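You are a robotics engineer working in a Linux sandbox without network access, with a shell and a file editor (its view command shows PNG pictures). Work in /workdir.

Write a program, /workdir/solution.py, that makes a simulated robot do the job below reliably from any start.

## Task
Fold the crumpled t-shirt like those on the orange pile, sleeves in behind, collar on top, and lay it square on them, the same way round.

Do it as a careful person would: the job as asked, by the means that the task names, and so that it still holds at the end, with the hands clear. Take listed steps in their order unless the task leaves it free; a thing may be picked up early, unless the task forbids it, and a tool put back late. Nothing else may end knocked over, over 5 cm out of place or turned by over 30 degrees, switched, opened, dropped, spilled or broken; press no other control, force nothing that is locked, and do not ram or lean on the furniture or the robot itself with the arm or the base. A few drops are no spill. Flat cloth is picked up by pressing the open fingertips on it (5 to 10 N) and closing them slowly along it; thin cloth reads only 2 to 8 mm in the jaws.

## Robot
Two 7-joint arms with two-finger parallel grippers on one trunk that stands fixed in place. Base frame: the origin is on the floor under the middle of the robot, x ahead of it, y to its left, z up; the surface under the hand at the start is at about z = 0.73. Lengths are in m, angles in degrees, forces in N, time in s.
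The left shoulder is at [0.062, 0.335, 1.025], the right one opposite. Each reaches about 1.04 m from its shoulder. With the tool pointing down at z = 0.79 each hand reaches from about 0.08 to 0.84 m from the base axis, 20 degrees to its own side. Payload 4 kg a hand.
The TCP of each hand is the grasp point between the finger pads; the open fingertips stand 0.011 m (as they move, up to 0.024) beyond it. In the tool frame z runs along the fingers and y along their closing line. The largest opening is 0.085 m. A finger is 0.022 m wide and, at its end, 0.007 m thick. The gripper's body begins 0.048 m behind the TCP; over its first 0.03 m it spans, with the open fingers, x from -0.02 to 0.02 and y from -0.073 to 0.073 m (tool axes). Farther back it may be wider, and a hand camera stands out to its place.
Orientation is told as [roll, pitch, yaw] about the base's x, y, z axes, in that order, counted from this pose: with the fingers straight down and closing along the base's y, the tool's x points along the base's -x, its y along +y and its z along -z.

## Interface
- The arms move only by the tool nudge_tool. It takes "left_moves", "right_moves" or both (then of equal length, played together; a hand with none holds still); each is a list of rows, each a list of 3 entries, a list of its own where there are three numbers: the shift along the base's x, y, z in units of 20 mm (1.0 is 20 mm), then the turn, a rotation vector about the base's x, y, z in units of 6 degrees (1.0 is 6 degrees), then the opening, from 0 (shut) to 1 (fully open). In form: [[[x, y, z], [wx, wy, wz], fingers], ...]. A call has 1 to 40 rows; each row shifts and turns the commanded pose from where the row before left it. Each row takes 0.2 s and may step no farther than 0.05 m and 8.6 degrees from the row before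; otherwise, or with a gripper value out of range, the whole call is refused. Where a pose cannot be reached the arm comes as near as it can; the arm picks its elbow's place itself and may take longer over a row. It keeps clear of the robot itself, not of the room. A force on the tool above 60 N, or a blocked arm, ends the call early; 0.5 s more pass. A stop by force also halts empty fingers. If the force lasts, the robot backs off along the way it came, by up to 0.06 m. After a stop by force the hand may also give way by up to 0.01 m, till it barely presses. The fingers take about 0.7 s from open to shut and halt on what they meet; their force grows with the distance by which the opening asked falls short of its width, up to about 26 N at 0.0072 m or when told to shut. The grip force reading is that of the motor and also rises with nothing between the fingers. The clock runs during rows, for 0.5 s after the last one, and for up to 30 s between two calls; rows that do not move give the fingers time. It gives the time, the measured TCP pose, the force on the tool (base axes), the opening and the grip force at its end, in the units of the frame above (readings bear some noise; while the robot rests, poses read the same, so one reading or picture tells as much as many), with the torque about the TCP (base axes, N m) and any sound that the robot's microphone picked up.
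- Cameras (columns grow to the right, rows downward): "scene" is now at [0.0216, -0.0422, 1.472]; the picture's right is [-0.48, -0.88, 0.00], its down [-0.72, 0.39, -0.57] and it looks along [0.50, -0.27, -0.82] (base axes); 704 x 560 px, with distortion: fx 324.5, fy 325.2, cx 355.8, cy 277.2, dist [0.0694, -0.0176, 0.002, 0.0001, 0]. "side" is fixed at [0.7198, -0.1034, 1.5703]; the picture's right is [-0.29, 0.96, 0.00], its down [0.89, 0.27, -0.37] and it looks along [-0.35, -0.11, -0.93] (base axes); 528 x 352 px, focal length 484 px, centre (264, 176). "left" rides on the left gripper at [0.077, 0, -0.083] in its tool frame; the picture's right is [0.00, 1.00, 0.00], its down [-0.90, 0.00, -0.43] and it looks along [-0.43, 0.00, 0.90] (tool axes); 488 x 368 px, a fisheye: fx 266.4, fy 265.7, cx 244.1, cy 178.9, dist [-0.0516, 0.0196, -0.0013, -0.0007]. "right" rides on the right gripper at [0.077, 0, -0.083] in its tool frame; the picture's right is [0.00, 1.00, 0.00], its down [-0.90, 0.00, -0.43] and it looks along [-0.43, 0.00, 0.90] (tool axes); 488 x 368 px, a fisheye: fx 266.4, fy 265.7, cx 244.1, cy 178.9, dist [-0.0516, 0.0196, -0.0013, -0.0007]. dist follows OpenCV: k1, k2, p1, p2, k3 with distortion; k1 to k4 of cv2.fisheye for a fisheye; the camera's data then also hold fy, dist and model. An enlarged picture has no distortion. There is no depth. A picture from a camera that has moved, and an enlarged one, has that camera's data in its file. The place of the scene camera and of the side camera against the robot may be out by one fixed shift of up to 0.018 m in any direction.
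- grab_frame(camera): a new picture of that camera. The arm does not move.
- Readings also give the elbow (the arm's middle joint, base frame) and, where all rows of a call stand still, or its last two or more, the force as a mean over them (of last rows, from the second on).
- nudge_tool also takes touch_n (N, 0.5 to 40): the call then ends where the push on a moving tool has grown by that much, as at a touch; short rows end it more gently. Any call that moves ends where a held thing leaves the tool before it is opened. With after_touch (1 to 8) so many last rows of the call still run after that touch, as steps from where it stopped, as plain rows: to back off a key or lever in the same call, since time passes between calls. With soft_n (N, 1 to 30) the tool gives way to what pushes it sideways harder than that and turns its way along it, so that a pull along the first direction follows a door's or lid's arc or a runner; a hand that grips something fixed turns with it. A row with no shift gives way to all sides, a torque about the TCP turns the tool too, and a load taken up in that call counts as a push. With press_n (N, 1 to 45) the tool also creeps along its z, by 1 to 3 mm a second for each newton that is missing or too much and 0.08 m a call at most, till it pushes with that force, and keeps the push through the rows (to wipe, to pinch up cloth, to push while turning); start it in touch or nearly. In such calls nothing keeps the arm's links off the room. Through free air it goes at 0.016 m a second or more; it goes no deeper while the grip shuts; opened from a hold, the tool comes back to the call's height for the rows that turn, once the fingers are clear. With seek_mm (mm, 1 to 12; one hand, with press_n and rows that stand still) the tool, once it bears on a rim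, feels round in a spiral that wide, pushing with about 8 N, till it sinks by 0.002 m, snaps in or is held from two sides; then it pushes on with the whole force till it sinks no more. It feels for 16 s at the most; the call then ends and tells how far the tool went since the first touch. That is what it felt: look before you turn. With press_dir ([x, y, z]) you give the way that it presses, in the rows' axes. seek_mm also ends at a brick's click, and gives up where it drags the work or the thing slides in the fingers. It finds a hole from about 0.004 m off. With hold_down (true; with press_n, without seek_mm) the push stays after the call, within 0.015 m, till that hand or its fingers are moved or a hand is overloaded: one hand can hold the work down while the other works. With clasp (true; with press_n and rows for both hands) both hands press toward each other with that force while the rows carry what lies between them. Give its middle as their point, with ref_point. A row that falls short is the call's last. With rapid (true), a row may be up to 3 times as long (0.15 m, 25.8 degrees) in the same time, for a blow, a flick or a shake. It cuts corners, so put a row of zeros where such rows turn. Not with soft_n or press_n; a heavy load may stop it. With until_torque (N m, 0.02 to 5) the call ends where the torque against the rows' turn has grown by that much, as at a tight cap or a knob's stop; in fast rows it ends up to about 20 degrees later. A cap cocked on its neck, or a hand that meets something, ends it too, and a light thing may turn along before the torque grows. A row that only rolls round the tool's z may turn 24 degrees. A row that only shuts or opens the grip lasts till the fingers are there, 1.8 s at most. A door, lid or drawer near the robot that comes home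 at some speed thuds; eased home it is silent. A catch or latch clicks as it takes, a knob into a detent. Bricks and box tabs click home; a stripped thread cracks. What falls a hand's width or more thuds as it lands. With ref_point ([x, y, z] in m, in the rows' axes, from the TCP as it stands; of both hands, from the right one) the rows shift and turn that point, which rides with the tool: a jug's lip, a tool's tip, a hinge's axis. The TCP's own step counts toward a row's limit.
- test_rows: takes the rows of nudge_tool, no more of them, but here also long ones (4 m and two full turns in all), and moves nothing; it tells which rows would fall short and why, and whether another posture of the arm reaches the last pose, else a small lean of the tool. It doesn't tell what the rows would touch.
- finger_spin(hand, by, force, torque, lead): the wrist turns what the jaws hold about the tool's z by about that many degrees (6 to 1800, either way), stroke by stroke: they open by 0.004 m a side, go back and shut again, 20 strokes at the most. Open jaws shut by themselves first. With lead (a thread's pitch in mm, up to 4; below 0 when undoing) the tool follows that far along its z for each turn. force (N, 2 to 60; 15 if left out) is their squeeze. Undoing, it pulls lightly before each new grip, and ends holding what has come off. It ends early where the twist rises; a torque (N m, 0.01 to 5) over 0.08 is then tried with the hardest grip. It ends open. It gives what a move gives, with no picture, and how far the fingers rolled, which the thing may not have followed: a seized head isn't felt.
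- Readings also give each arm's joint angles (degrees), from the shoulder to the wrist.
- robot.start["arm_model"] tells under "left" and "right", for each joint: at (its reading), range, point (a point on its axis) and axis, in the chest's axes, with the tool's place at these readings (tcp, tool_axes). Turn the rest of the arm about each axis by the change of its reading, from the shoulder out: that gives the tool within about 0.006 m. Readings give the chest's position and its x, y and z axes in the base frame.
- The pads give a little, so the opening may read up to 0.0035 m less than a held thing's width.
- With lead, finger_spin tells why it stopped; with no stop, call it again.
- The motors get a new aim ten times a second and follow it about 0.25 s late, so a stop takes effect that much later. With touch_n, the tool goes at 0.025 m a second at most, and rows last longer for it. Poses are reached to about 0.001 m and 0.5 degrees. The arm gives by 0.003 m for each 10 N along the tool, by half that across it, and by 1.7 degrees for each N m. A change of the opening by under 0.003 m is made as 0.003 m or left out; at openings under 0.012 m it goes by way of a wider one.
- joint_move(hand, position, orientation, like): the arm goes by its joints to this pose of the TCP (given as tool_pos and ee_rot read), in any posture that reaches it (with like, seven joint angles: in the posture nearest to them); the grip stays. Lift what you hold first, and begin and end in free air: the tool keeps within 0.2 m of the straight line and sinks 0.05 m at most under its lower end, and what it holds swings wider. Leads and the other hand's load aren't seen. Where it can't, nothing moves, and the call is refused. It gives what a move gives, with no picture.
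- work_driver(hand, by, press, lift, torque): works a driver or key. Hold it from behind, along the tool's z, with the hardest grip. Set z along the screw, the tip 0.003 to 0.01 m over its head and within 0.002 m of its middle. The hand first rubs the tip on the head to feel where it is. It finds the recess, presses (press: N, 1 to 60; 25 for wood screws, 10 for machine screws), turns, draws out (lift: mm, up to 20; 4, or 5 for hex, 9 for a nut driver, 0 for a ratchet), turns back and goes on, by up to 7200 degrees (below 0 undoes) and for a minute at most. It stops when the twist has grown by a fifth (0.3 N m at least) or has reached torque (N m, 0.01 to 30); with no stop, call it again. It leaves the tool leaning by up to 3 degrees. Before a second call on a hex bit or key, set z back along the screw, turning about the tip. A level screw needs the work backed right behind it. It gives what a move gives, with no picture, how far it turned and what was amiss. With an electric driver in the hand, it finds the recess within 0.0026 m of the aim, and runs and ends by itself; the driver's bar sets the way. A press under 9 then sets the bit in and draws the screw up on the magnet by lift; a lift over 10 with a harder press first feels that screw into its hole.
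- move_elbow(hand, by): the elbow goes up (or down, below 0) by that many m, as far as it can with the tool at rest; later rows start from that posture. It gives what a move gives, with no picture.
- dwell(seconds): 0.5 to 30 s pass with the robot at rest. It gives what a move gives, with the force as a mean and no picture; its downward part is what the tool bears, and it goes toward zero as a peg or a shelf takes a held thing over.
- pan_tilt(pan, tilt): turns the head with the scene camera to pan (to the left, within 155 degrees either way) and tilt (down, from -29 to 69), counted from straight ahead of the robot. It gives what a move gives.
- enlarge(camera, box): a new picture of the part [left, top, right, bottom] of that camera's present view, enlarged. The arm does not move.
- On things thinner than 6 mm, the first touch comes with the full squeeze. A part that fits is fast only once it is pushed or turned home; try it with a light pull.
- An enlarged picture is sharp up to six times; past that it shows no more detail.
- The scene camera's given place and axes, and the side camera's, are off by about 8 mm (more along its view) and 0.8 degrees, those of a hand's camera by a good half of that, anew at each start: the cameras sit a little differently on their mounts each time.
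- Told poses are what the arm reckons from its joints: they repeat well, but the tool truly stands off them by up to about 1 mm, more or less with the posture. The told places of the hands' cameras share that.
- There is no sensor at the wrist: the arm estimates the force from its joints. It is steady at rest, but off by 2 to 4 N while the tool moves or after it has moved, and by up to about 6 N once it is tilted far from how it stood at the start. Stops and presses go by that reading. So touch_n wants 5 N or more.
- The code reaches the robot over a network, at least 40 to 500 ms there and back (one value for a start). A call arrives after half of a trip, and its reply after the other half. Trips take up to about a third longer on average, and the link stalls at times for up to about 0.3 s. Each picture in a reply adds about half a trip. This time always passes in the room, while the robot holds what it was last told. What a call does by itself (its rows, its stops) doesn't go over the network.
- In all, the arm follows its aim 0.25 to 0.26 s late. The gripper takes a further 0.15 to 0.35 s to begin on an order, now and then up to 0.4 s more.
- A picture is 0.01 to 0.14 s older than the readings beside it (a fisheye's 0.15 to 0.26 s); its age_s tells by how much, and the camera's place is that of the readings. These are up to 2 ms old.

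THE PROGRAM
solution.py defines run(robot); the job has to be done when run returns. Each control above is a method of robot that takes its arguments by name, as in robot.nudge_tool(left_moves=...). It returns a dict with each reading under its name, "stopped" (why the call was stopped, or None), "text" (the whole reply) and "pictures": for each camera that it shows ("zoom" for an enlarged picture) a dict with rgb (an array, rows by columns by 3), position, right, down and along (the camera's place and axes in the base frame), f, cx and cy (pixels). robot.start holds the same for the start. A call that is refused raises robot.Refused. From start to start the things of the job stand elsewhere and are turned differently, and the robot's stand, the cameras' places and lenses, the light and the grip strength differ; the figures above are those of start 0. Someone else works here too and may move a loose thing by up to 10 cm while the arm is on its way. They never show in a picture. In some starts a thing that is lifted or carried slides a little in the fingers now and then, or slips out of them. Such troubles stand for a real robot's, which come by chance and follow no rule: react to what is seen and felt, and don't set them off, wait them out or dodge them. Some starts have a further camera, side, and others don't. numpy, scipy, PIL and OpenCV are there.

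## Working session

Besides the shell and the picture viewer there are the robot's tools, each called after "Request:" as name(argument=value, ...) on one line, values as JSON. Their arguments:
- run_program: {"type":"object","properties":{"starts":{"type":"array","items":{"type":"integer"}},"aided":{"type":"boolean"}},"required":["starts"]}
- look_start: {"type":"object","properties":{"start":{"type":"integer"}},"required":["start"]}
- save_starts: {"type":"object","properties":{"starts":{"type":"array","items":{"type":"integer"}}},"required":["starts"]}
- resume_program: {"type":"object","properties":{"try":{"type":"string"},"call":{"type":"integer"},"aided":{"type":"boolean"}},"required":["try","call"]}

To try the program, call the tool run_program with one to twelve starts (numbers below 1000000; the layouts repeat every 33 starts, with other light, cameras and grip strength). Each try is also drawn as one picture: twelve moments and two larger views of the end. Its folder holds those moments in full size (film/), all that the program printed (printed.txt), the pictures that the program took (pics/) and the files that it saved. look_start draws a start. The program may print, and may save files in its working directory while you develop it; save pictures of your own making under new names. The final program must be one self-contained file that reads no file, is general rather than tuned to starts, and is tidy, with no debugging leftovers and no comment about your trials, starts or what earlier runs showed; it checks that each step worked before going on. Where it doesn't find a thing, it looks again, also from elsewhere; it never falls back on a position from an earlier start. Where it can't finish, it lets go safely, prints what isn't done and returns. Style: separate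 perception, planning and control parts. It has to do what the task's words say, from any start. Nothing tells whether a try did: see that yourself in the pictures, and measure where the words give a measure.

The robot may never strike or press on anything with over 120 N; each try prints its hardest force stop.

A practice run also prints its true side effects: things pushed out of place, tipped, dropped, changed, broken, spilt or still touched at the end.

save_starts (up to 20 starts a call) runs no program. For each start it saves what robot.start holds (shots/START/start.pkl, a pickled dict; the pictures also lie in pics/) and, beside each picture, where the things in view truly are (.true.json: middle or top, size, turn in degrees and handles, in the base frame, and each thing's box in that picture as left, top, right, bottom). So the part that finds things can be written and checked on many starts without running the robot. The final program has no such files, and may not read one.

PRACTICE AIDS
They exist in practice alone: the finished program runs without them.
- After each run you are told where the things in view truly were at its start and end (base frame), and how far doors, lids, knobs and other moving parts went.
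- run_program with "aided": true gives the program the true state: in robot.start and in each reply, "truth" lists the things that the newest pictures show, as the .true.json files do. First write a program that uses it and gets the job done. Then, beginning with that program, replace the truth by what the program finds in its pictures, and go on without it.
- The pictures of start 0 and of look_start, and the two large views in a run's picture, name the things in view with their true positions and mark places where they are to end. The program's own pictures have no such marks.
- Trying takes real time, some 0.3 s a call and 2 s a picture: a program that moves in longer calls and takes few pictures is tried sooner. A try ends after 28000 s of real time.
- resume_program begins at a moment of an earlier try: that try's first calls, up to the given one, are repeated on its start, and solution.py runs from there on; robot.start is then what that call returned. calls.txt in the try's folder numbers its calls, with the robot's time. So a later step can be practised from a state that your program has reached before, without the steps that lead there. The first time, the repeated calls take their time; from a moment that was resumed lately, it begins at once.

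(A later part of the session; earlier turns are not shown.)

```bash
cd /workdir; cat dev/src/c_fit.py dev/src/d_plan.py
```

```text
def mirrored(half):
    return np.vstack([half, half[-2:0:-1] * [1, -1]])


def along(corners, spacing=0.004):
    """Evenly spaced points on a line through some corners."""
    corners = np.asarray(corners, float)
    run = np.r_[0, np.cumsum(np.linalg.norm(np.diff(corners, axis=0), axis=1))]
    stations = np.linspace(0, run[-1], max(2, int(run[-1] / spacing) + 1))
    return np.stack([np.interp(stations, run, corners[:, k]) for k in (0, 1)], -1)


@cache
def pattern_depths():
    """How far inside the flat pattern each point of a 1 mm grid lies; the grid's middle is the pattern's origin."""
    inside = cv2.fillPoly(np.zeros((1201, 1201), np.uint8),
                          [np.round(mirrored(PATTERN)[:, ::-1] * 1000 + 600).astype(np.int32)], 1) > 0
    return (ndimage.distance_transform_edt(inside) - ndimage.distance_transform_edt(~inside)) / 1000


def pattern_depth(uv):
    cells = np.clip(np.round(uv * 1000).astype(int) + 600, 0, 1200)
    return pattern_depths()[cells[..., 0], cells[..., 1]]


@dataclass(frozen=True)
class Layout:
    """A garment with the flat pattern laid over it. Side 1 is to the left, looking from the hem to the collar."""
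    garment: Patch
    frame: Frame

    def depth(self, uv):
        return self.garment.plan.sample(self.garment.depth, self.frame.world(uv))

    def follows(self, corners, side, tolerance=0.009):
        """The share of a stretch of the pattern's border that the garment's border follows."""
        return float(np.mean(np.abs(self.depth(along(np.asarray(corners) * [1, side]))) < tolerance))

    def inside_edge(self, uv, inward, bite):
        """The point `bite` inside the garment's border, on a line through a point of the pattern's border."""
        line = np.asarray(uv) + np.arange(-0.03, 0.06, 0.001)[:, None] * inward
        return self.frame.world(line[np.argmax(self.depth(line) > 0)] + bite * inward)

    def swung(self, side):
        """The pattern turned about the neck onto one shoulder, which may lie askew."""
        neck, angles = self.frame.world(PATTERN[-1]), self.frame.angle + np.array(sorted(range(-30, 31, 2), key=abs))
        layouts = [Layout(self.garment, Frame(Frame(neck, angle).world(-PATTERN[-1]), angle)) for angle in angles]
        return max(layouts, key=lambda layout: sum(layout.follows(PATTERN[4:], side, t) for t in (0.006, 0.012)))

    def shows_hem(self, side):
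        """Whether a corner of the hem lies open, with the side seam above it."""
        return self.follows(PATTERN[:2], side, 0.014) > 0.7 and self.follows(PATTERN[1:3], side, 0.022) > 0.7

    def is_flat(self, side):
        """Whether one half lies spread out, from the hem to the collar."""
        return (self.shows_hem(side) and self.follows(PATTERN[3:5], side, 0.022) > 0.7
                and self.follows(PATTERN[6:], side, 0.014) > 0.7)

    def is_folded(self, side, crease):
        """Whether one side is folded in along a straight crease."""
        border = side * borders(self.garment, self.frame, np.linspace(0.03, 0.29, 14))[(side + 1) // 2]
        return bool(np.all(np.abs(border - crease) < 0.022))


def fit_pattern(garment):
    """Lays the pattern, collar away from the robot, where it explains most of the outline and leaves none outside."""
    ring = garment.outline(0.008) - garment.centre

    def best_of(angles, centre, reach, step, tolerance):
        shifts = np.arange(-reach, reach + step / 2, step)
        places = centre + np.stack(np.meshgrid(shifts, shifts), -1).reshape(-1, 2)
        rated = []
        for angle in angles:
            depth = pattern_depth(Frame(np.zeros(2), angle).local(ring) + places[:, None]) / tolerance
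            merit = np.sum(1 / (1 + depth ** 2) - 0.5 * (depth < -2), axis=1)
            rated.append((merit.max(), angle, places[merit.argmax()]))
        return max(rated, key=lambda entry: entry[0])[1:]

    angle, place = best_of(np.arange(-72, 73, 4.0), np.array([0.17, 0.0]), 0.11, 0.008, 0.008)
    angle, place = best_of(angle + np.arange(-4, 4.1, 0.5), place, 0.01, 0.001, 0.005)
    return Layout(garment, Frame(Frame(garment.centre, angle).world(-place), float(angle)))


def tip_near(garment, xy):
    """The end of a garment that sticks out toward xy, and the way into the cloth from there."""
    ring = garment.outline()
    ring = ring[np.linalg.norm(ring - xy, axis=1) < np.linalg.norm(ring - xy, axis=1).min() + 0.04]
    tip = ring[np.linalg.norm(ring - garment.centre, axis=1).argmax()]
    inward = garment.points[np.linalg.norm(garment.points - tip, axis=1) < 0.04].mean(0) - tip
    return tip, inward / length(inward)


def lowest_tip(plan):
    """In an upright plan of a hanging garment: its lowest tip, and the middle of the cloth just above that."""
    found = garments(plan, least_area=0.002)
    if not found:
        return None
    points = max(found, key=lambda patch: patch.points[:, 0].max() + patch.area).points
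    above = points[:, 0] - points[:, 0].min()
    return plan.in_space([points[above < 0.012].mean(0), points[above < 0.07].mean(0)])


def crossing(rays):
    """The point nearest to some rays, each given by two points."""
    ways = [(b - a) / length(b - a) for a, b in rays]
    across = [np.eye(3) - np.outer(way, way) for way in ways]
    return np.linalg.solve(sum(across), sum(matrix @ a for matrix, (a, _) in zip(across, rays)))


# ---------------------------------------------------------------- planning

@dataclass(frozen=True)
class Pose:
    """A hand's goal. `lean` points where the fingers point, and its length is their angle to the plumb line."""
    position: np.ndarray
    yaw: float
    lean: np.ndarray
    opening: float

    @property
    def rotation(self):
        swing = Rotation.from_rotvec([self.lean[1], -self.lean[0], 0.0], degrees=True)
        return swing * Rotation.from_euler("z", self.yaw, degrees=True)

    @property
    def fingers(self):
        return self.rotation.apply([0.0, 0.0, -1.0])

    @property
    def tip(self):
        return self.position + TIP * self.fingers

    def toward(self, other, share):
        return Pose(self.position + (other.position - self.position) * share,
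                    self.yaw + (other.yaw - self.yaw) * share,
                    self.lean + (other.lean - self.lean) * share, other.opening)

    def moved(self, shift):
        return replace(self, position=self.position + shift)


def easy_yaw(hand, xy):
    """The yaw that puts the last joint in the middle of its range."""
    return 180 + heading(np.asarray(xy[:2]) - SHOULDER[hand][:2])


def within_reach(hand, pose):
    """Whether the arm gets there with its elbow up and bent, and the wrist short of its stop."""
    line = pose.position - WRIST * pose.fingers - SHOULDER[hand]
    span = length(line)
    if span > WRIST_REACH:
        return False
    dip = np.arccos(np.clip((FOREARM ** 2 + span ** 2 - UPPER_ARM ** 2) / (2 * FOREARM * span), -1, 1))
    rise = np.arcsin(line[2] / span) - dip
    forearm = np.r_[np.cos(rise) * unit(heading(line)), np.sin(rise)]
    return forearm @ pose.fingers > np.cos(np.radians(106))


def tip_pose(hand, tip, yaw, opening, lean=(0.0, 0.0), give=None):
    """The pose with the fingertips at `tip`, leaning further along `give` where the wrist is out of reach."""
    tip = np.asarray(tip, float)
    outward = tip[:2] - SHOULDER[hand][:2]
    give = outward / length(outward) if give is None else give * np.sign(give @ outward)
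    for extra in range(0, 41, 2):
        pose = Pose(tip, yaw, np.asarray(lean, float) + extra * give, opening)
        pose = pose.moved(-TIP * pose.fingers)
        if within_reach(hand, pose):
            break
    return pose


def camera_pose(place, target, yaw):
    """The pose from which a hand's camera at `place` sees `target` in the part of its picture free of fingers."""
    ray = np.asarray(target, float) - place
    slant = np.degrees(np.arctan2(length(ray[:2]), -ray[2])) * unit(heading(ray))
    pose = Pose(np.zeros(3), yaw, slant - 11 * unit(yaw), 1.0)
    return pose.moved(place - pose.rotation.apply(CAMERA_IN_TOOL * [-1, 1, -1]))


@dataclass(frozen=True)
class Spot:
    """Where and how a hand pinches cloth: the jaws close across `yaw`, so the hand can only give way along it."""
    xy: np.ndarray
    yaw: float
    lean: tuple = (0.0, 0.0)
    opening: float = 0.42

    def pose(self, hand, z):
        return tip_pose(hand, at_height(self.xy, z), self.yaw, self.opening, self.lean, unit(self.yaw))


def nearest_yaw(hand, xy, yaw):
    """Of the two yaws with the same closing line, the one that twists the wrist less."""
    middle = easy_yaw(hand, xy)
    return middle + wrap(yaw - middle, 180)


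def hanging_spot(layout, last_end):
    """Where to lift a shirt that isn't spread: best by the hem's corner on its wearer's right, else by any end."""
    garment, frame = layout.garment, layout.frame
    side = -1 if sun_on(garment) is None else 1
    corners = [corner for merit, corner in hem_corners(garment) if merit > 2]
    if layout.shows_hem(1) and layout.shows_hem(-1):
        point, hem, seam = frame.world(HEM_CORNER * [1, side]), -side * frame.axes[1], frame.axes[0]
    elif corners and last_end is None:
        point, (hem, seam) = corners[0].point, corners[0].edges
    else:
        seams = [s for s in (side, -side) if layout.follows(PATTERN[1:5], s, 0.014) > 0.6]
        if seams:
            last_end = frame.world(HEM_CORNER * [1, seams[0]])
        elif last_end is None:
            last_end = garment.points[np.linalg.norm(garment.points - garment.centre, axis=1).argmax()]
        tip, inward = tip_near(garment, last_end)
        return Spot(tip + 0.018 * inward, nearest_yaw("right", tip, heading(inward) + 90))
    return Spot(point + 0.02 * seam + 0.013 * hem, nearest_yaw("right", point, heading(hem)))


def shoulder_hold(layout, side):
    """The outermost good hold on a shoulder that lies open, as (place, its u and v on the pattern); or None."""
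    layout = layout.swung(side)
    for width in (0.14, 0.12, 0.1):
        edge = [(np.interp(v, PATTERN[7:3:-1, 1], PATTERN[7:3:-1, 0]), v) for v in (0.045, width, width + 0.015)]
        if layout.follows(edge, side, 0.016) > 0.9:
            uv = np.array([edge[1][0], side * width])
            return layout.inside_edge(uv, np.array([-1.0, 0]), 0.012), uv - [0.03, 0]
    return None


def upper_holds(layout):
    """For each hand a hold on its shoulder; where only one half shows, the other hand takes the cuff. Or None."""
    holds = {hand: shoulder_hold(layout, side) for hand, side in SIDE.items()}
    whole = [hand for hand, side in SIDE.items() if holds[hand] and layout.follows(PATTERN[2:8], side, 0.014) > 0.6]
    if not whole:
        return None
    for hand, side in SIDE.items():
        if holds[hand] is None:
            far = layout.frame.world(HEM_CORNER * [1, -side])
            end = layout.garment.points[np.linalg.norm(layout.garment.points - far, axis=1).argmax()]
            tip, inward = tip_near(layout.garment, end)
            if length(tip - far) < 0.36 or side * layout.frame.local(tip)[1] < 0.05:
                return None
            holds[hand] = tip + 0.014 * inward, np.array([0.225, side * 0.175])
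    return holds


def choose_site(pile, front, left_limit):
    """Where the hem's middle is to lie: on free table beside the pile, as near to the robot's middle as may be."""
    right_limit = max(pile.corner(along, across)[1] for along in (-1, 1) for across in (-1, 1))
    return Frame(np.array([max(0.35, front + 0.03), min(max(0.0, right_limit + 0.28), left_limit - 0.29)]), 0.0)


def turned(point, axis, degrees):
    """A point turned about the plumb line through `axis`."""
    return axis + Rotation.from_euler("z", degrees, degrees=True).apply(point - axis)


def pair(middle, z, angle, span, yaws, leans):
    """Both hands holding cloth, `span` apart on a line across `angle`, their fingers leaning toward each other."""
    across = unit(angle + 90)
    return {hand: tip_pose(hand, at_height(middle + side * span / 2 * across, z), yaws[hand] + angle, 0.0,
                           -side * leans[hand] * across) for hand, side in SIDE.items()}


def laying(start, end, depth, z_end):
    """(place, height) stations that lay down cloth which hangs `depth` deep, drawing it from `start` to `end`."""
    return [(start + (end - start) * share, z_end + (TABLE_Z + depth - z_end) * height)
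            for share, height in ((0.0, 1.1), (0.1, 0.93), (0.38, 0.62), (0.68, 0.27), (0.9, 0.06), (1.0, 0.0))]


def folding(spots, ends, z_end):
    """The arcs that carry pinched cloth over to `ends`, a little slack so that what lies flat stays put."""
    steps = []
    for turn in np.linspace(0, np.pi, 8)[1:]:
        steps.append({})
        for hand, spot in spots.items():
            chord = ends[hand] - spot.xy
            z = TABLE_Z + 0.004 + (z_end - TABLE_Z - 0.004) * turn / np.pi + 0.35 * length(chord) * np.sin(turn)
            steps[-1][hand] = tip_pose(hand, at_height(spot.xy + chord * (1 - np.cos(turn)) / 2, z),
                                       spot.yaw, 0.0, spot.lean)
    return steps


def towing(start, start_heading, end, end_heading, tail=0.15):
    """(place, heading) stations for a hand that tows cloth by a corner, so that it swings round to `end_heading`.
    The cloth follows like a trailer whose axle is `tail` behind the hand; that axle is given a smooth curve."""
    first, last = start - tail * unit(start_heading), end - tail * unit(end_heading)
    pull = length(last - first) / np.cos(np.radians(end_heading - start_heading) / 4) ** 2
    curve = CubicHermiteSpline([0, 1], [first, last], [pull * unit(start_heading), pull * unit(end_heading)])
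    shares = np.linspace(0, 1, 30)
    headings = np.unwrap([heading(way) for way in curve(shares, 1)], period=360)
    return [(axle + tail * unit(way), way) for axle, way in zip(curve(shares), headings)]
```

```bash
cd /workdir; cat dev/src/e_control.py
```

```text
# ---------------------------------------------------------------- control

# An arm tends toward the posture that it last swung to. The ready one keeps the right elbow in, off the wall.
READY = {"left": tip_pose("left", [0.36, 0.29, 0.97], 180, 1.0), "right": tip_pose("right", [0.44, -0.2, 0.97], 190, 1.0)}
PARKED = {"left": tip_pose("left", [0.32, 0.3, 0.92], 170, 1.0), "right": tip_pose("right", [0.28, -0.35, 0.92], 180, 1.0)}


class Setback(Exception):
    """A step did not turn out as it should."""


class Arms:
    """Moves the two hands and keeps their latest readings."""

    def __init__(self, robot):
        self.robot = robot
        self.reading = robot.start
        self.opening = {hand: self.gap(hand) / JAW if self.gap(hand) > 0.012 else 0.0 for hand in HANDS}

    def gap(self, hand):
        return min(float(self.reading[f"{hand}_finger_gap"]), JAW)

    def force(self, hand):
        return np.array(self.reading[f"{hand}_wrist_force"], float)

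    def pose(self, hand):
        position = np.array(self.reading[f"{hand}_tool_pos"], float)
        rotation = Rotation.from_euler("xyz", self.reading[f"{hand}_ee_rot"], degrees=True)
        fingers = rotation.apply([0.0, 0.0, -1.0])
        lean = np.degrees(np.arccos(np.clip(-fingers[2], -1, 1))) * unit(heading(fingers))
        swing = Pose(position, 0.0, lean, 0.0).rotation
        yaw, middle = (swing.inv() * rotation).as_euler("zyx", degrees=True)[0], easy_yaw(hand, position)
        return Pose(position, middle + wrap(yaw - middle), lean, self.opening[hand])

    def play(self, tracks, **options):
        """Runs through the poses, a row each. False if the robot stopped on the way."""
        rows = {}
        for hand, track in tracks.items():
            rows[hand] = [[((b.position - a.position) / 0.02).tolist(),
                           ((b.rotation * a.rotation.inv()).as_rotvec(degrees=True) / 6).tolist(),
                           float(b.opening)] for a, b in zip([self.pose(hand)] + track, track)]
        for first in range(0, max(map(len, rows.values())), 40):
            moves = {f"{hand}_moves": rows[hand][first:first + 40] for hand in rows}
            self.reading = self.robot.nudge_tool(**moves, **options)
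            for hand in rows:
                self.opening[hand] = moves[f"{hand}_moves"][-1][2]
            if self.reading["stopped"]:
                return False
        return True

    def follow(self, steps, stride=0.045):
        """Moves hands together through steps that give a pose for each. True if they got to the last one."""
        tracks = {hand: [self.pose(hand)] for hand in steps[0]}
        for step, row in zip(steps, np.broadcast_to(stride, len(steps))):
            legs = {hand: (tracks[hand][-1], step[hand]) for hand in tracks}
            count = max(max(length(b.position - a.position) / row,
                            np.hypot(b.yaw - a.yaw, length(b.lean - a.lean)) / 7.8) for a, b in legs.values())
            count = max(1, int(np.ceil(count)))
            for hand, (a, b) in legs.items():
                tracks[hand] += [a.toward(b, (i + 1) / count) for i in range(count)]
        finished = self.play({hand: track[1:] for hand, track in tracks.items()})
        return finished and all(length(self.pose(hand).position - pose.position) < 0.015
                                for hand, pose in steps[-1].items())

    def holding(self, hand):
        return self.opening[hand] == 0 and self.gap(hand) > 0.0012

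    def swing_to(self, hand, pose):
        """Goes to a pose in free air by the joints, ending with the elbow up and the wrist untwisted."""
        azimuth, sign = easy_yaw(hand, pose.position) - 180, 1 if hand == "right" else -1
        joints = [sign * azimuth, 25, 0, 90, 0, 65, sign * (pose.yaw - azimuth - 180)]
        try:
            self.reading = self.robot.joint_move(hand=hand, position=pose.position.tolist(), like=joints,
                                                 orientation=pose.rotation.as_euler("xyz", degrees=True).tolist())
        except self.robot.Refused:
            return False
        return not self.reading["stopped"]

    def go(self, poses):
        """Takes hands through free air; where the straight way fails, by way of their ready posture."""
        if self.follow([poses]):
            return
        for hand, pose in poses.items():
            if length(self.pose(hand).position - pose.position) > 0.01:
                self.rise([hand], TABLE_Z + 0.15)
                if not (self.swing_to(hand, READY[hand]) and self.follow([{hand: pose}])):
                    raise Setback(f"the {hand} hand cannot get to {pose.position.round(2)}")

    def rise(self, hands, z):
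        """Lifts the fingertips that are lower than z straight up to it."""
        low = {hand: self.pose(hand) for hand in hands if self.pose(hand).tip[2] < z - 0.005}
        if low:
            self.follow([{hand: pose.moved([0, 0, z - pose.tip[2]]) for hand, pose in low.items()}])

    def grip_rows(self, hand, openings):
        """Rows that only work the fingers. A tiny shift keeps each from waiting for them."""
        pose = self.pose(hand)
        return [replace(pose, opening=opening).moved([0.0001 * (k % 2), 0, 0])
                for k, opening in enumerate(openings, 1)]

    def touch(self, spots, z):
        """Brings the fingertips down onto the cloth."""
        self.go({hand: spot.pose(hand, z + 0.075) for hand, spot in spots.items()})
        self.follow([{hand: spot.pose(hand, z + gap) for hand, spot in spots.items()} for gap in (0.025, 0.005)],
                    stride=[0.04, 0.012])
        if any(length(self.pose(hand).tip[:2] - spot.xy) > 0.006 for hand, spot in spots.items()):
            raise Setback("a hand did not get to the cloth")

    def slide(self, spots, ends):
        """Presses the fingertips on the cloth and draws it along the table."""
        self.touch(spots, TABLE_Z)
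        poses = {hand: self.pose(hand) for hand in spots}
        shares = np.r_[0, 0, 0, np.linspace(0.05, 1, 10), 1]
        self.play({hand: [pose.moved(at_height((ends[hand] - spots[hand].xy) * share, 0)) for share in shares]
                   for hand, pose in poses.items()}, press_n=5)

    def pinch(self, spots, z=TABLE_Z):
        """Presses the open fingertips on the cloth and closes them along it."""
        self.touch(spots, z)
        shares = np.array([1, 1, 0.72, 0.45, 0, 0, 0, 0])
        self.play({hand: self.grip_rows(hand, spot.opening * shares) for hand, spot in spots.items()}, press_n=6)
        self.check_hold(spots)

    def check_hold(self, hands):
        for hand in hands:
            if not self.holding(hand):
                raise Setback(f"the {hand} hand holds no cloth")

    def grasp(self, hand, pose):
        """Closes the fingers on cloth that hangs free."""
        self.follow([{hand: pose.moved(-0.06 * pose.fingers)}, {hand: pose}], stride=[0.04, 0.02])
        self.play({hand: self.grip_rows(hand, [0.6, 0.3, 0, 0, 0, 0, 0])})
        self.check_hold([hand])

    def carry(self, steps, stride=0.04):
        """Moves hands that hold cloth."""
        arrived = self.follow(steps, stride)
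        self.check_hold(steps[0])
        if not arrived:
            raise Setback(f"a carry was cut short ({self.reading['stopped'] or 'out of reach'})")

    def release(self, hands, onward=(0.0, 0.0), opening=0.38):
        """Opens the fingers a little, and leaves along `onward` so that the pinched edge falls flat."""
        leaving = [at_height(share * np.asarray(onward), rise) for share, rise in ((0.5, 0.012), (1, 0.035), (1, 0.07))]
        tracks = {hand: self.grip_rows(hand, [opening] * 4) for hand in hands}
        self.play({hand: track + [track[-1].moved(shift) for shift in leaving] for hand, track in tracks.items()})


class Eyes:
    """Takes pictures, bringing the head or a hand to where it has to."""

    def __init__(self, arms):
        self.arms, self.robot = arms, arms.robot
        self.mounts = {}

    def view(self, camera, close_on=None):
        """A camera's present view, enlarged round some points if they are given."""
        mount = self.mounts.get(camera, np.zeros(6))
        view = View(self.robot.grab_frame(camera=camera)["pictures"][camera], mount)
        if close_on is None:
            return view
        return View(self.robot.enlarge(camera=camera, box=view.box_round(close_on))["pictures"]["zoom"], mount)

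    def whole_table(self, pan):
        self.arms.reading = self.robot.pan_tilt(pan=pan, tilt=52)
        return Plan(self.view("scene"), (0.6, 0.0), 0.75, TABLE_Z + 0.015, 0.002)

    def square(self, hand, centre, reach, z):
        """A sharp plan of a level square, as a hand sees it from where it is."""
        corners = [at_height(centre + reach * np.array([a, b]), z) for a in (-1, 1) for b in (-1, 1)]
        return Plan(self.view(hand, corners), centre, reach, z, reach / 260)

    def from_above(self, centre, reach, z, hand="right"):
        place = at_height(centre - 0.035 * unit(easy_yaw(hand, centre) - 180), z + 0.16 + 1.1 * reach)
        self.arms.go({hand: camera_pose(place, at_height(centre, z), 180.0)})
        return self.square(hand, centre, reach, z)
```

```bash
cd /workdir; cat dev/src/f_job.py; cat dev/dbg.py dev/e5.py
```

```text
# ---------------------------------------------------------------- the job

MOST_STEPS = 14
DRAW = 0.11             # how far beyond the site the shirt is laid, to be drawn back by its hem


class Stage(IntEnum):
    SPREAD, RIGHT_SIDE, LEFT_SIDE, HEM, TURN_OVER, STACK = range(6)


class Job:
    """The steps of the job, each of which looks at what the one before it left."""

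    def __init__(self, robot):
        self.arms = Arms(robot)
        self.eyes = Eyes(self.arms)
        self.pile = self.site = None
        self.next_end = None    # where an end of the shirt was last laid down
        self.shakes = 0         # how often in a row it has been spread by its shoulders

    def survey(self):
        """Finds the pile and a place to work."""
        for hand in HANDS:
            self.arms.follow([{hand: replace(self.arms.pose(hand), position=READY[hand].position)}])
            if not self.arms.swing_to(hand, READY[hand]):
                raise Setback(f"the {hand} arm cannot move")
        self.arms.go(PARKED)
        for pan in (-8, -35, 25):
            plan = self.eyes.whole_table(pan)
            clothes = garments(plan)
            suns = [sun_on(garment) for garment in clothes if collar_heading(garment) is not None]
            if suns:
                break
        else:
            raise Setback("the pile is not in sight")
        sun = max(suns, key=lambda patch: patch.area)
        self.calibrate(at_height(plan.view.shifted(sun.centre, plan.z, TABLE_Z + 0.06), TABLE_Z + 0.06))
        self.site = choose_site(self.pile, *free_table(plan, clothes))

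    def calibrate(self, guess):
        """Views the sun on the pile from several sides, for its height and for how the right camera sits."""
        sightings = []
        for offset, yaw in (((-0.05, 0.15), 190), ((-0.05, 0.09), 255), ((-0.04, 0.02), 125), ((-0.03, 0.0), 180)):
            self.arms.go({"right": camera_pose(guess + at_height(offset, 0.3), guess, yaw)})
            plan = Plan(self.eyes.view("right"), guess, 0.15, guess[2])
            suns = [sun for sun in map(sun_on, garments(plan)) if sun]
            if suns:
                sun = min(suns, key=lambda patch: length(patch.centre - guess[:2]))
                sightings.append((plan.view.picture, plan.view.project(plan.in_space(sun.centre))))
        if len(sightings) < 3:
            raise Setback("the pile's print is not in sight")
        sun, mount, misfit = locate_and_calibrate(sightings, guess)
        if misfit > 1.5:
            raise Setback("the views of the pile disagree")
        self.eyes.mounts["right"] = mount
        self.measure_pile(sun[:2], sun[2])

    def measure_pile(self, near, top):
        plan = self.eyes.from_above(near, 0.14, top - 0.008)
        printed = [garment for garment in garments(plan) if collar_heading(garment) is not None]
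        if not printed:
            raise Setback("the pile is not in sight")
        garment = min(printed, key=lambda patch: length(patch.centre - near))
        self.pile = packet_of(garment, collar_heading(garment), top)

    def shirt_in(self, plan):
        """The loose shirt in a plan, or None."""
        pile = self.pile.distance(plan.view.shifted(plan.grid, plan.z, self.pile.top)) < 0.012
        found = garments(plan, pile | (self.pile.distance(plan.grid) < 0.015))
        return max(found, key=lambda patch: patch.area) if found else None

    def find_shirt(self):
        """Roughly where the loose shirt lies."""
        self.arms.rise(HANDS, TABLE_Z + 0.15)
        self.arms.go(PARKED)
        for pan in (-8, -35, 25):
            shirt = self.shirt_in(self.eyes.whole_table(pan))
            if shirt:
                return shirt.centre
        raise Setback("the shirt is not in sight")

    def look_at_shirt(self, near, reach, z=TABLE_Z + 0.003):
        """The loose shirt from above, whole."""
        for _ in range(3):
            shirt = self.shirt_in(self.eyes.from_above(near, reach, z))
            if shirt and np.abs(shirt.points - near).max() < reach - 0.005:
                return shirt
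            near = shirt.centre if shirt else self.find_shirt()
            reach = min(reach + 0.03, 0.25)
        raise Setback("the shirt is not in sight as a whole")

    def look_down(self, uv, reach, z=TABLE_Z + 0.003):
        """Clears the left hand away and looks at a place of the site."""
        self.arms.rise(HANDS, TABLE_Z + 0.13)
        self.arms.go({"left": PARKED["left"]})
        return self.look_at_shirt(self.site.world(uv), reach, z)

    def hang_up(self, spot):
        """Lifts the shirt clear of the table by one spot, and brings the left hand's camera level with its end."""
        self.arms.pinch({"right": spot})
        hook = at_height(self.site.world((0.1, -0.14)), TABLE_Z + 0.55)
        yaw = easy_yaw("right", hook) + 45
        self.arms.carry([{"right": tip_pose("right", at_height(spot.xy, TABLE_Z + 0.12), spot.yaw, 0.0)},
                         {"right": tip_pose("right", at_height((spot.xy + hook[:2]) / 2, TABLE_Z + 0.36), yaw, 0.0)},
                         {"right": tip_pose("right", hook, yaw, 0.0)}], stride=0.045)
        self.arms.follow([{"left": tip_pose("left", hook + [-0.05, 0.32, -0.33], 230, 1.0, (0, -25))}])
        self.arms.go({"left": tip_pose("left", hook + [0, 0.19, -0.385], 270, 1.0, (0, -65))})
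        return hook, yaw

    def sight_lowest(self, hook, yaw):
        """Turns the hanging shirt. The rays to its lowest tip and to the cloth above that, turned back to yaw 0."""
        self.arms.carry([{"right": tip_pose("right", hook, yaw, 0.0)}])
        view = self.eyes.view("left")
        upright = [[0, hook[1], 0], [0, 0, 1], [1, 0, 0]]
        seen = lowest_tip(Plan(view, (TABLE_Z + 0.29, hook[0]), 0.2, cell=0.0015, plane=upright))
        if seen is None:
            raise Setback("no shirt hangs from the right hand")
        return [turned(np.array([view.position, point]), hook, -yaw) for point in seen]

    def take_lowest(self, hook, yaw):
        """Turns the shirt's lowest tip toward the left hand and takes it. Gives the length between the hands."""
        sights = [self.sight_lowest(hook, yaw), self.sight_lowest(hook, yaw - 90)]
        tip, bulk = (crossing(rays) for rays in zip(*sights))
        middle = easy_yaw("right", hook)
        yaw = middle + np.clip(wrap(90 - heading(tip - bulk) - middle), -135, 135)
        eye, seen = self.sight_lowest(hook, yaw)[0]
        tip = eye + (seen - eye) * ((tip - eye) @ (seen - eye)) / length(seen - eye) ** 2
        place = turned(tip, hook, yaw) + [0, -0.015, 0.008]
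        self.arms.grasp("left", tip_pose("left", place, 270, 1.0, (0, -65)))
        return length(self.arms.pose("left").position - hook)

    def spread_diagonal(self, spot):
        """Hangs the shirt by one spot, takes its far end too, and lays it out between them."""
        self.next_end = None
        hook, yaw = self.hang_up(spot)
        span = self.take_lowest(hook, yaw)
        yaws, leans = {"left": 270, "right": 200}, {"left": 25, "right": 0}
        left, right = (self.arms.pose(hand).tip for hand in HANDS)
        halfway = {"left": tip_pose("left", left + [0.05, 0.13, 0.09], 270, 0.0, (0, -45)),
                   "right": tip_pose("right", right + [0.05, -0.03, -0.1], (self.arms.pose("right").yaw + 200) / 2, 0.0)}
        stations = laying(self.site.world((0.34, 0)), self.site.world((0.05, 0)), 0.27, TABLE_Z + 0.012)
        self.arms.carry([halfway] + [pair(place, z, 0, span, yaws, leans) for place, z in stations], stride=0.045)
        self.next_end = self.arms.pose("right" if span > 0.345 else "left").tip[:2]
        self.arms.release(HANDS, (-0.02, 0))
        return self.look_down((0.16, 0), 0.24)

    def spread_by_shoulders(self, holds):
        """Lifts the shirt by both shoulders, lets it hang open and draws it out beyond the site, collar last."""
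        self.next_end = None
        (left, left_uv), (right, right_uv) = holds["left"], holds["right"]
        middle, angle = (left + right) / 2, wrap(heading(left - right) - 90)
        yaws = {hand: nearest_yaw(hand, holds[hand][0], 90 + angle / 2) - angle / 2 for hand in HANDS}
        self.arms.pinch({hand: Spot(holds[hand][0], yaws[hand] + angle) for hand in HANDS})
        (depth, v), span = (left_uv + right_uv) / 2, length(left_uv - right_uv)
        last_angle, leans = wrap(heading(left_uv - right_uv) - 90), dict.fromkeys(HANDS, 0)
        stations = laying(self.site.world((DRAW - 0.05, v)), self.site.world((DRAW + depth, v)), depth + 0.015,
                          TABLE_Z + 0.014)
        self.arms.carry([pair(middle, TABLE_Z + 0.07, angle, length(left - right), yaws, leans),
                         pair((middle + stations[0][0]) / 2, TABLE_Z + 0.24, angle / 2, span, yaws, leans)]
                        + [pair(place, z, last_angle, span, yaws, leans) for place, z in stations])
        self.arms.release(HANDS, (0.03, 0))
        return self.look_down((DRAW + 0.16, 0), 0.24)

    def draw_by_hem(self, layout):
        """Draws the shirt onto the site by its hem, which unrolls a tucked collar and takes out pleats."""
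        frame, spots, ends = layout.frame, {}, {}
        for hand, side in SIDE.items():
            place = layout.inside_edge((0, side * 0.095), np.array([1.0, 0]), 0.022)
            spots[hand], ends[hand] = Spot(place, 180 + frame.angle, opening=0.25), self.site.world(frame.local(place))
        self.arms.slide(spots, ends)
        return self.look_down((0.17, 0), 0.24)

    def spread(self, shirt):
        """One step toward a shirt that lies flat on its face."""
        layout = fit_pattern(shirt)
        if sun_on(shirt) is None:
            if (layout.shows_hem(1) and layout.shows_hem(-1) and abs(wrap(layout.frame.angle)) < 20
                    and self.site.local(layout.frame.origin)[0] > DRAW / 2):
                return self.draw_by_hem(layout)
            holds = upper_holds(layout)
            if holds and self.shakes < 2:
                self.shakes += 1
                return self.spread_by_shoulders(holds)
        self.shakes = 0
        return self.spread_diagonal(hanging_spot(layout, self.next_end))

    def fold_side(self, shirt, hand):
        """Folds a side and its sleeve onto the back: `hand` takes the cuff, the other one the hem's corner."""
        layout, side, other = fit_pattern(shirt), SIDE[hand], HANDS[1 - HANDS.index(hand)]
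        frame, inward = layout.frame, np.array([0.0, -side])
        cuff = layout.inside_edge((0.4 * CUFF_LOW + 0.6 * CUFF_HIGH) * [1, side], inward, 0.011)
        seam = frame.local(layout.inside_edge((0.06, side * HEM_CORNER[1]), inward, 0.011))[1]
        corner = layout.inside_edge((0, seam), np.array([1.0, 0]), 0.016)
        spots = {hand: Spot(cuff, 180 + frame.angle), other: Spot(corner, 180 + frame.angle, 12 * frame.axes[0])}
        width = self.pile.size[1]
        travel = {hand: 2 * side * frame.local(cuff)[1] - width - 0.028, other: 2 * HEM_CORNER[1] - width - 0.024}
        ends = {name: spot.xy + travel[name] * inward @ frame.axes for name, spot in spots.items()}
        self.arms.pinch(spots)
        self.arms.carry(folding(spots, ends, TABLE_Z + 0.02), stride=0.03)
        self.arms.release(HANDS, 0.02 * inward @ frame.axes, 0.45)
        return self.look_down((0.17, 0), 0.24)

    def fold_hem(self, shirt):
        """Folds the lower half of the strip onto the back."""
        strip = packet_of(shirt, self.site.angle, TABLE_Z)
        layout = Layout(shirt, Frame(strip.corner(-1, 0), strip.frame.angle))
        frame, spots, ends = layout.frame, {}, {}
        for (hand, side), border in zip(SIDE.items(), borders(shirt, frame, [0.03])[::-1, 0]):
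            v = side * max(side * border - 0.02, 0.052)
            place = layout.inside_edge((0, v), np.array([1.0, 0]), 0.012)
            spots[hand] = Spot(place, 180 + side * 90 + frame.angle, -side * 15 * frame.axes[1])
            ends[hand] = frame.world((strip.size[0] - 0.027, v))
        self.arms.pinch(spots)
        self.arms.carry(folding(spots, ends, TABLE_Z + 0.03), stride=0.03)
        self.arms.release(HANDS, 0.02 * frame.axes[0], 0.5)
        return self.look_down((0.25, 0), 0.16, TABLE_Z + 0.012)

    def turn_over(self, shirt):
        """Lifts the packet by its fold and draws it out face up, the collar toward the robot."""
        packet = packet_of(shirt, self.site.angle, TABLE_Z)
        layout = Layout(shirt, Frame(packet.corner(-1, 0), packet.frame.angle))
        frame, v = layout.frame, max(packet.size[1] / 2 - 0.02, 0.055)
        yaws, leans = {"left": 270, "right": 90}, dict.fromkeys(HANDS, 15)
        places = {hand: layout.inside_edge((0, side * v), np.array([1.0, 0]), 0.008) for hand, side in SIDE.items()}
        self.arms.pinch({hand: Spot(places[hand], yaws[hand] + frame.angle, -side * 15 * frame.axes[1], 0.45)
                         for hand, side in SIDE.items()})
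        middle = (places["left"] + places["right"]) / 2
        lifting = [pair(middle + u * frame.axes[0], TABLE_Z + z, frame.angle, 2 * v, yaws, leans)
                   for u, z in ((0, 0.03), (0.01, 0.09), (0.02, 0.145), (0.01, 0.195))]
        lowering = [pair(self.site.world((u, -0.02)), TABLE_Z + z, 0, 2 * v, yaws, leans) for u, z in
                    ((-0.03, 0.19), (-0.01, 0.15), (0.04, 0.12), (0.095, 0.07), (0.13, 0.035), (0.18, 0.025))]
        self.arms.carry(lifting + lowering, stride=0.03)
        self.arms.release(HANDS, (0.01, 0), 0.6)
        return self.look_down((0.13, -0.02), 0.16, TABLE_Z + 0.012)

    def stack(self, shirt):
        """Tows the packet round by a corner of its fold and up onto the pile."""
        packet = packet_of(shirt, collar_heading(shirt), TABLE_Z)
        self.measure_pile(self.pile.frame.origin, self.pile.top)
        place = Layout(shirt, packet.frame).inside_edge(-packet.size / 2, unit(45), 0.018)
        way = wrap(packet.frame.angle - 135)
        stations = towing(place, way, self.pile.frame.world(packet.frame.local(place) + 0.006),
                          self.pile.frame.angle - 133)
        self.arms.pinch({"right": Spot(place, way + 270, opening=0.45)})
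        steps = []
        for xy, way in stations[1:]:
            z = np.interp(self.pile.distance(xy), [0, 0.1], [self.pile.top + 0.064, TABLE_Z + 0.018])
            z = min(z, self.pile.top + 0.04 + 0.4 * length(xy - stations[-1][0]))
            steps.append({"right": tip_pose("right", at_height(xy, z), way + 270, 0.0)})
        self.arms.carry(steps, stride=0.03)
        self.arms.release(["right"], opening=0.55)

    def is_ready_for(self, stage, shirt):
        """Whether the shirt lies as it has to for a stage of the work."""
        width, face_up = self.pile.size[1], collar_heading(shirt)
        if stage == Stage.SPREAD:
            return True
        if (face_up is not None) != (stage == Stage.STACK):
            return False
        if stage in (Stage.RIGHT_SIDE, Stage.LEFT_SIDE):
            layout = fit_pattern(shirt)
            placed = abs(wrap(layout.frame.angle)) < 15 and length(layout.frame.origin - self.site.origin) < DRAW / 2
            right = layout.is_flat(-1) if stage == Stage.RIGHT_SIDE else layout.is_folded(-1, width / 2)
            return placed and right and layout.is_flat(1)
        packet = packet_of(shirt, face_up or self.site.angle, TABLE_Z)
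        size = np.array([0.345 if stage == Stage.HEM else self.pile.size[0] + 0.012, width])
        return bool(np.all(np.abs(packet.size - size) < 0.02)) and packet.bulge < 0.015

    def let_go(self):
        """Frees the hands without dropping the shirt: what hangs is laid down on the site first."""
        holders = [hand for hand in HANDS if self.arms.holding(hand) and self.arms.pose(hand).tip[2] > TABLE_Z + 0.05]
        carrier = holders[-1] if holders else None
        others = [hand for hand in HANDS if hand != carrier]
        self.arms.release(others)
        if carrier:
            self.arms.rise(others, TABLE_Z + 0.15)
            self.arms.go({hand: PARKED[hand] for hand in others})
            pose = self.arms.pose(carrier)
            stations = laying(self.site.world((0.3, 0)), self.site.world((0.05, 0)), pose.tip[2] - TABLE_Z,
                              TABLE_Z + 0.03)
            self.arms.follow([{carrier: tip_pose(carrier, at_height(xy, z), 180, 0.0)} for xy, z in stations[1:]])
            self.next_end = self.arms.pose(carrier).tip[:2]
            self.arms.release([carrier])

    def work(self):
        """Goes through the stages. One that miscarries is done again, or the shirt is spread out anew."""
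        steps = {Stage.SPREAD: self.spread, Stage.RIGHT_SIDE: lambda shirt: self.fold_side(shirt, "right"),
                 Stage.LEFT_SIDE: lambda shirt: self.fold_side(shirt, "left"), Stage.HEM: self.fold_hem,
                 Stage.TURN_OVER: self.turn_over, Stage.STACK: self.stack}
        self.survey()
        stage, shirt = Stage.SPREAD, self.look_at_shirt(self.find_shirt(), 0.15)
        for _ in range(MOST_STEPS):
            stage = next(candidate for candidate in (min(stage + 1, Stage.STACK), stage, Stage.SPREAD)
                         if self.is_ready_for(candidate, shirt))
            try:
                shirt = steps[stage](shirt)
            except Setback as reason:
                print(f"Trying again, as {reason}.")
                self.let_go()
                shirt = self.look_at_shirt(self.find_shirt(), 0.2)
            if shirt is None:
                return
        raise Setback("the shirt would not fold neatly")


import pickle, time
T0=[time.time()]
def grid(plan,marks=()):
    im=plan.rgb.copy(); H,W=im.shape[:2]
    for k in range(-30,30):
        v=k*0.05; r,c=np.round(plan.cells([v,v])).astype(int)
        if 0<=r<H: cv2.putText(im,f'{v:.2f}',(2,r+4),0,0.4,(255,255,0),1); im[r,40::10]=(255,255,255)
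        if 0<=c<W: cv2.putText(im,f'{v:.2f}',(c-16,12),0,0.4,(255,255,0),1); im[16::10,c]=(255,255,255)
    for m in marks:
        r,c=plan.cells(m[:2]); cv2.circle(im,(int(c),int(r)),3,(0,255,0),-1)
    return im
NS=[0]
def save(plan,name='',marks=(),**extra):
    NS[0]+=1; n=f'o_{NS[0]:02d}{name}'
    cv2.imwrite(n+'.png',grid(plan,marks)[...,::-1])
    pickle.dump(dict(picture=plan.view.picture,position=plan.view.position,axes=plan.view.axes,centre=plan.world(np.array(plan.rgb.shape[:2])/2),reach=plan.rgb.shape[0]*plan.cell/2,z=plan.z,cell=plan.cell,plane=plan.plane,**extra),open(n+'.pkl','wb'))
def show(A,tag,hands=HANDS):
    r=A.reading
    print(f"[{tag}] t={r['time_s']} real={time.time()-T0[0]:.0f} {r['stopped'] or ''}",*[f"| {h[0]} {np.round(A.pose(h).tip,3).tolist()} gap {r[h+'_finger_gap']}" for h in hands])
def truth(r,say=True):
    for t in r.get('truth',[]):
        if 'crumpled' in t['name']:
            if say: print('   truth',t['own_corners'],t['neck'],'top',t['top_z'],'open',t['lies_open'])
            return t
Z=np.zeros(2)
def side(A,p,r=0.14,cam='scene'):
    v=View(A.robot.grab_frame(camera=cam)['pictures'][cam])
    A.robot.enlarge(camera=cam,box=v.box_round([np.array(p)+[a,b,c] for a in(-r,r) for b in (-r,r) for c in (-r/2,r/2)]))
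_square=Eyes.square
def square(self,*a,**k):
    p=_square(self,*a,**k); save(p,'sq'); return p
Eyes.square=square
_wt=Eyes.whole_table
def wt(self,*a,**k):
    p=_wt(self,*a,**k); save(p,'scene'); return p
Eyes.whole_table=wt
_sw=Arms.swing_to
def sw(self,hand,pose):
    ok=_sw(self,hand,pose)
    if self.reading['time_s']>30 or not ok: print('   swing',hand,ok,self.reading['time_s'],(self.reading['stopped'] or '')[:90])
    return ok
Arms.swing_to=sw
def cheat(J,c=None):
    c=c or max([t['centre'] for t in J.arms.robot.start['truth'] if 'folded' in t['name']],key=lambda c:c[2])
    J.pile=Packet(None,Frame(np.array(c[:2]),0.0),np.array([0.166,0.159]),0.786); J.site=choose_site(J.pile,c[0]-0.355,c[1]+0.725)

_lt=lowest_tip
def lowest_tip(plan):
    r=_lt(plan); save(plan,'hang',[] if r is None else [p[[2,0]] for p in r]); return r
def pk(tag,p):
    print(f'   {tag} at {p.frame.origin.round(3)} ang {p.frame.angle:.1f} size {p.size.round(3)} bulge {p.bulge:.3f}'); return p
def q(A,hand='right'):
    r=A.reading; return f"{np.round(r[hand+'_tool_pos'],2).tolist()} yaw {A.pose(hand).yaw:.0f} q {np.round(r[hand+'_joint angles']).astype(int).tolist()} el {np.round(r[hand+'_elbow'],2).tolist()}"
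_play=Arms.play
def play(self,tracks,**o):
    ok=_play(self,tracks,**o); r=self.reading
    miss={h:round(length(self.pose(h).position-t[-1].position),3) for h,t in tracks.items()}
    with open('log.txt','a') as f: f.write(f"{r['time_s']} {o} {miss} L {q(self,'left')} gap {r['left_finger_gap']} F {r['left_wrist_force']} R {q(self)} gap {r['right_finger_gap']} F {r['right_wrist_force']} {r['stopped'] or ''}\n")
    if not ok: print('   STOP',r['time_s'],r['stopped'][:100])
    elif max(miss.values())>0.015: print('   short',r['time_s'],miss)
    return ok
Arms.play=play
def trace(name):
    f=getattr(Job,name)
    def g(self,*a,**k):
        n=NS[0]; extra=''
        if name in('fold_hem','turn_over','stack'):
            p=packet_of(a[0],collar_heading(a[0]) or 0,0.74); extra=f'ang {p.frame.angle:.0f} size {p.size.round(3)} b {p.bulge:.3f}'
        if name=='spread_by_shoulders': extra=[round(float(h[1][1]),2) for h in a[0].values()]
        print(f"{name.split('_')[-1]} o{n} t={self.arms.reading['time_s']:.0f} {extra}",flush=True); return f(self,*a,**k)
    setattr(Job,name,g)
for n in ('spread_diagonal','spread_by_shoulders','draw_by_hem','fold_side','fold_hem','turn_over','stack'): trace(n)
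_tl=Job.take_lowest
def tl(self,*a):
    s=_tl(self,*a); side(self.arms,self.arms.pose('left').tip+[0,0,0.08],0.2); return s
Job.take_lowest=tl
def finish(J):
    A,Y,robot=J.arms,J.eyes,J.arms.robot
    p=Y.from_above(J.pile.frame.origin,0.14,0.80); g=max(garments(p),key=lambda g:g.area); pk('pile',J.pile); pk('end',packet_of(g,collar_heading(g),0.81))
    A.go(PARKED); robot.pan_tilt(pan=-25,tilt=48); side(A,[*g.centre,0.8])
def run(robot):
    J=Job(robot)
    try: J.work(); finish(J)
    except Setback as e: print('GAVE UP',e)
```

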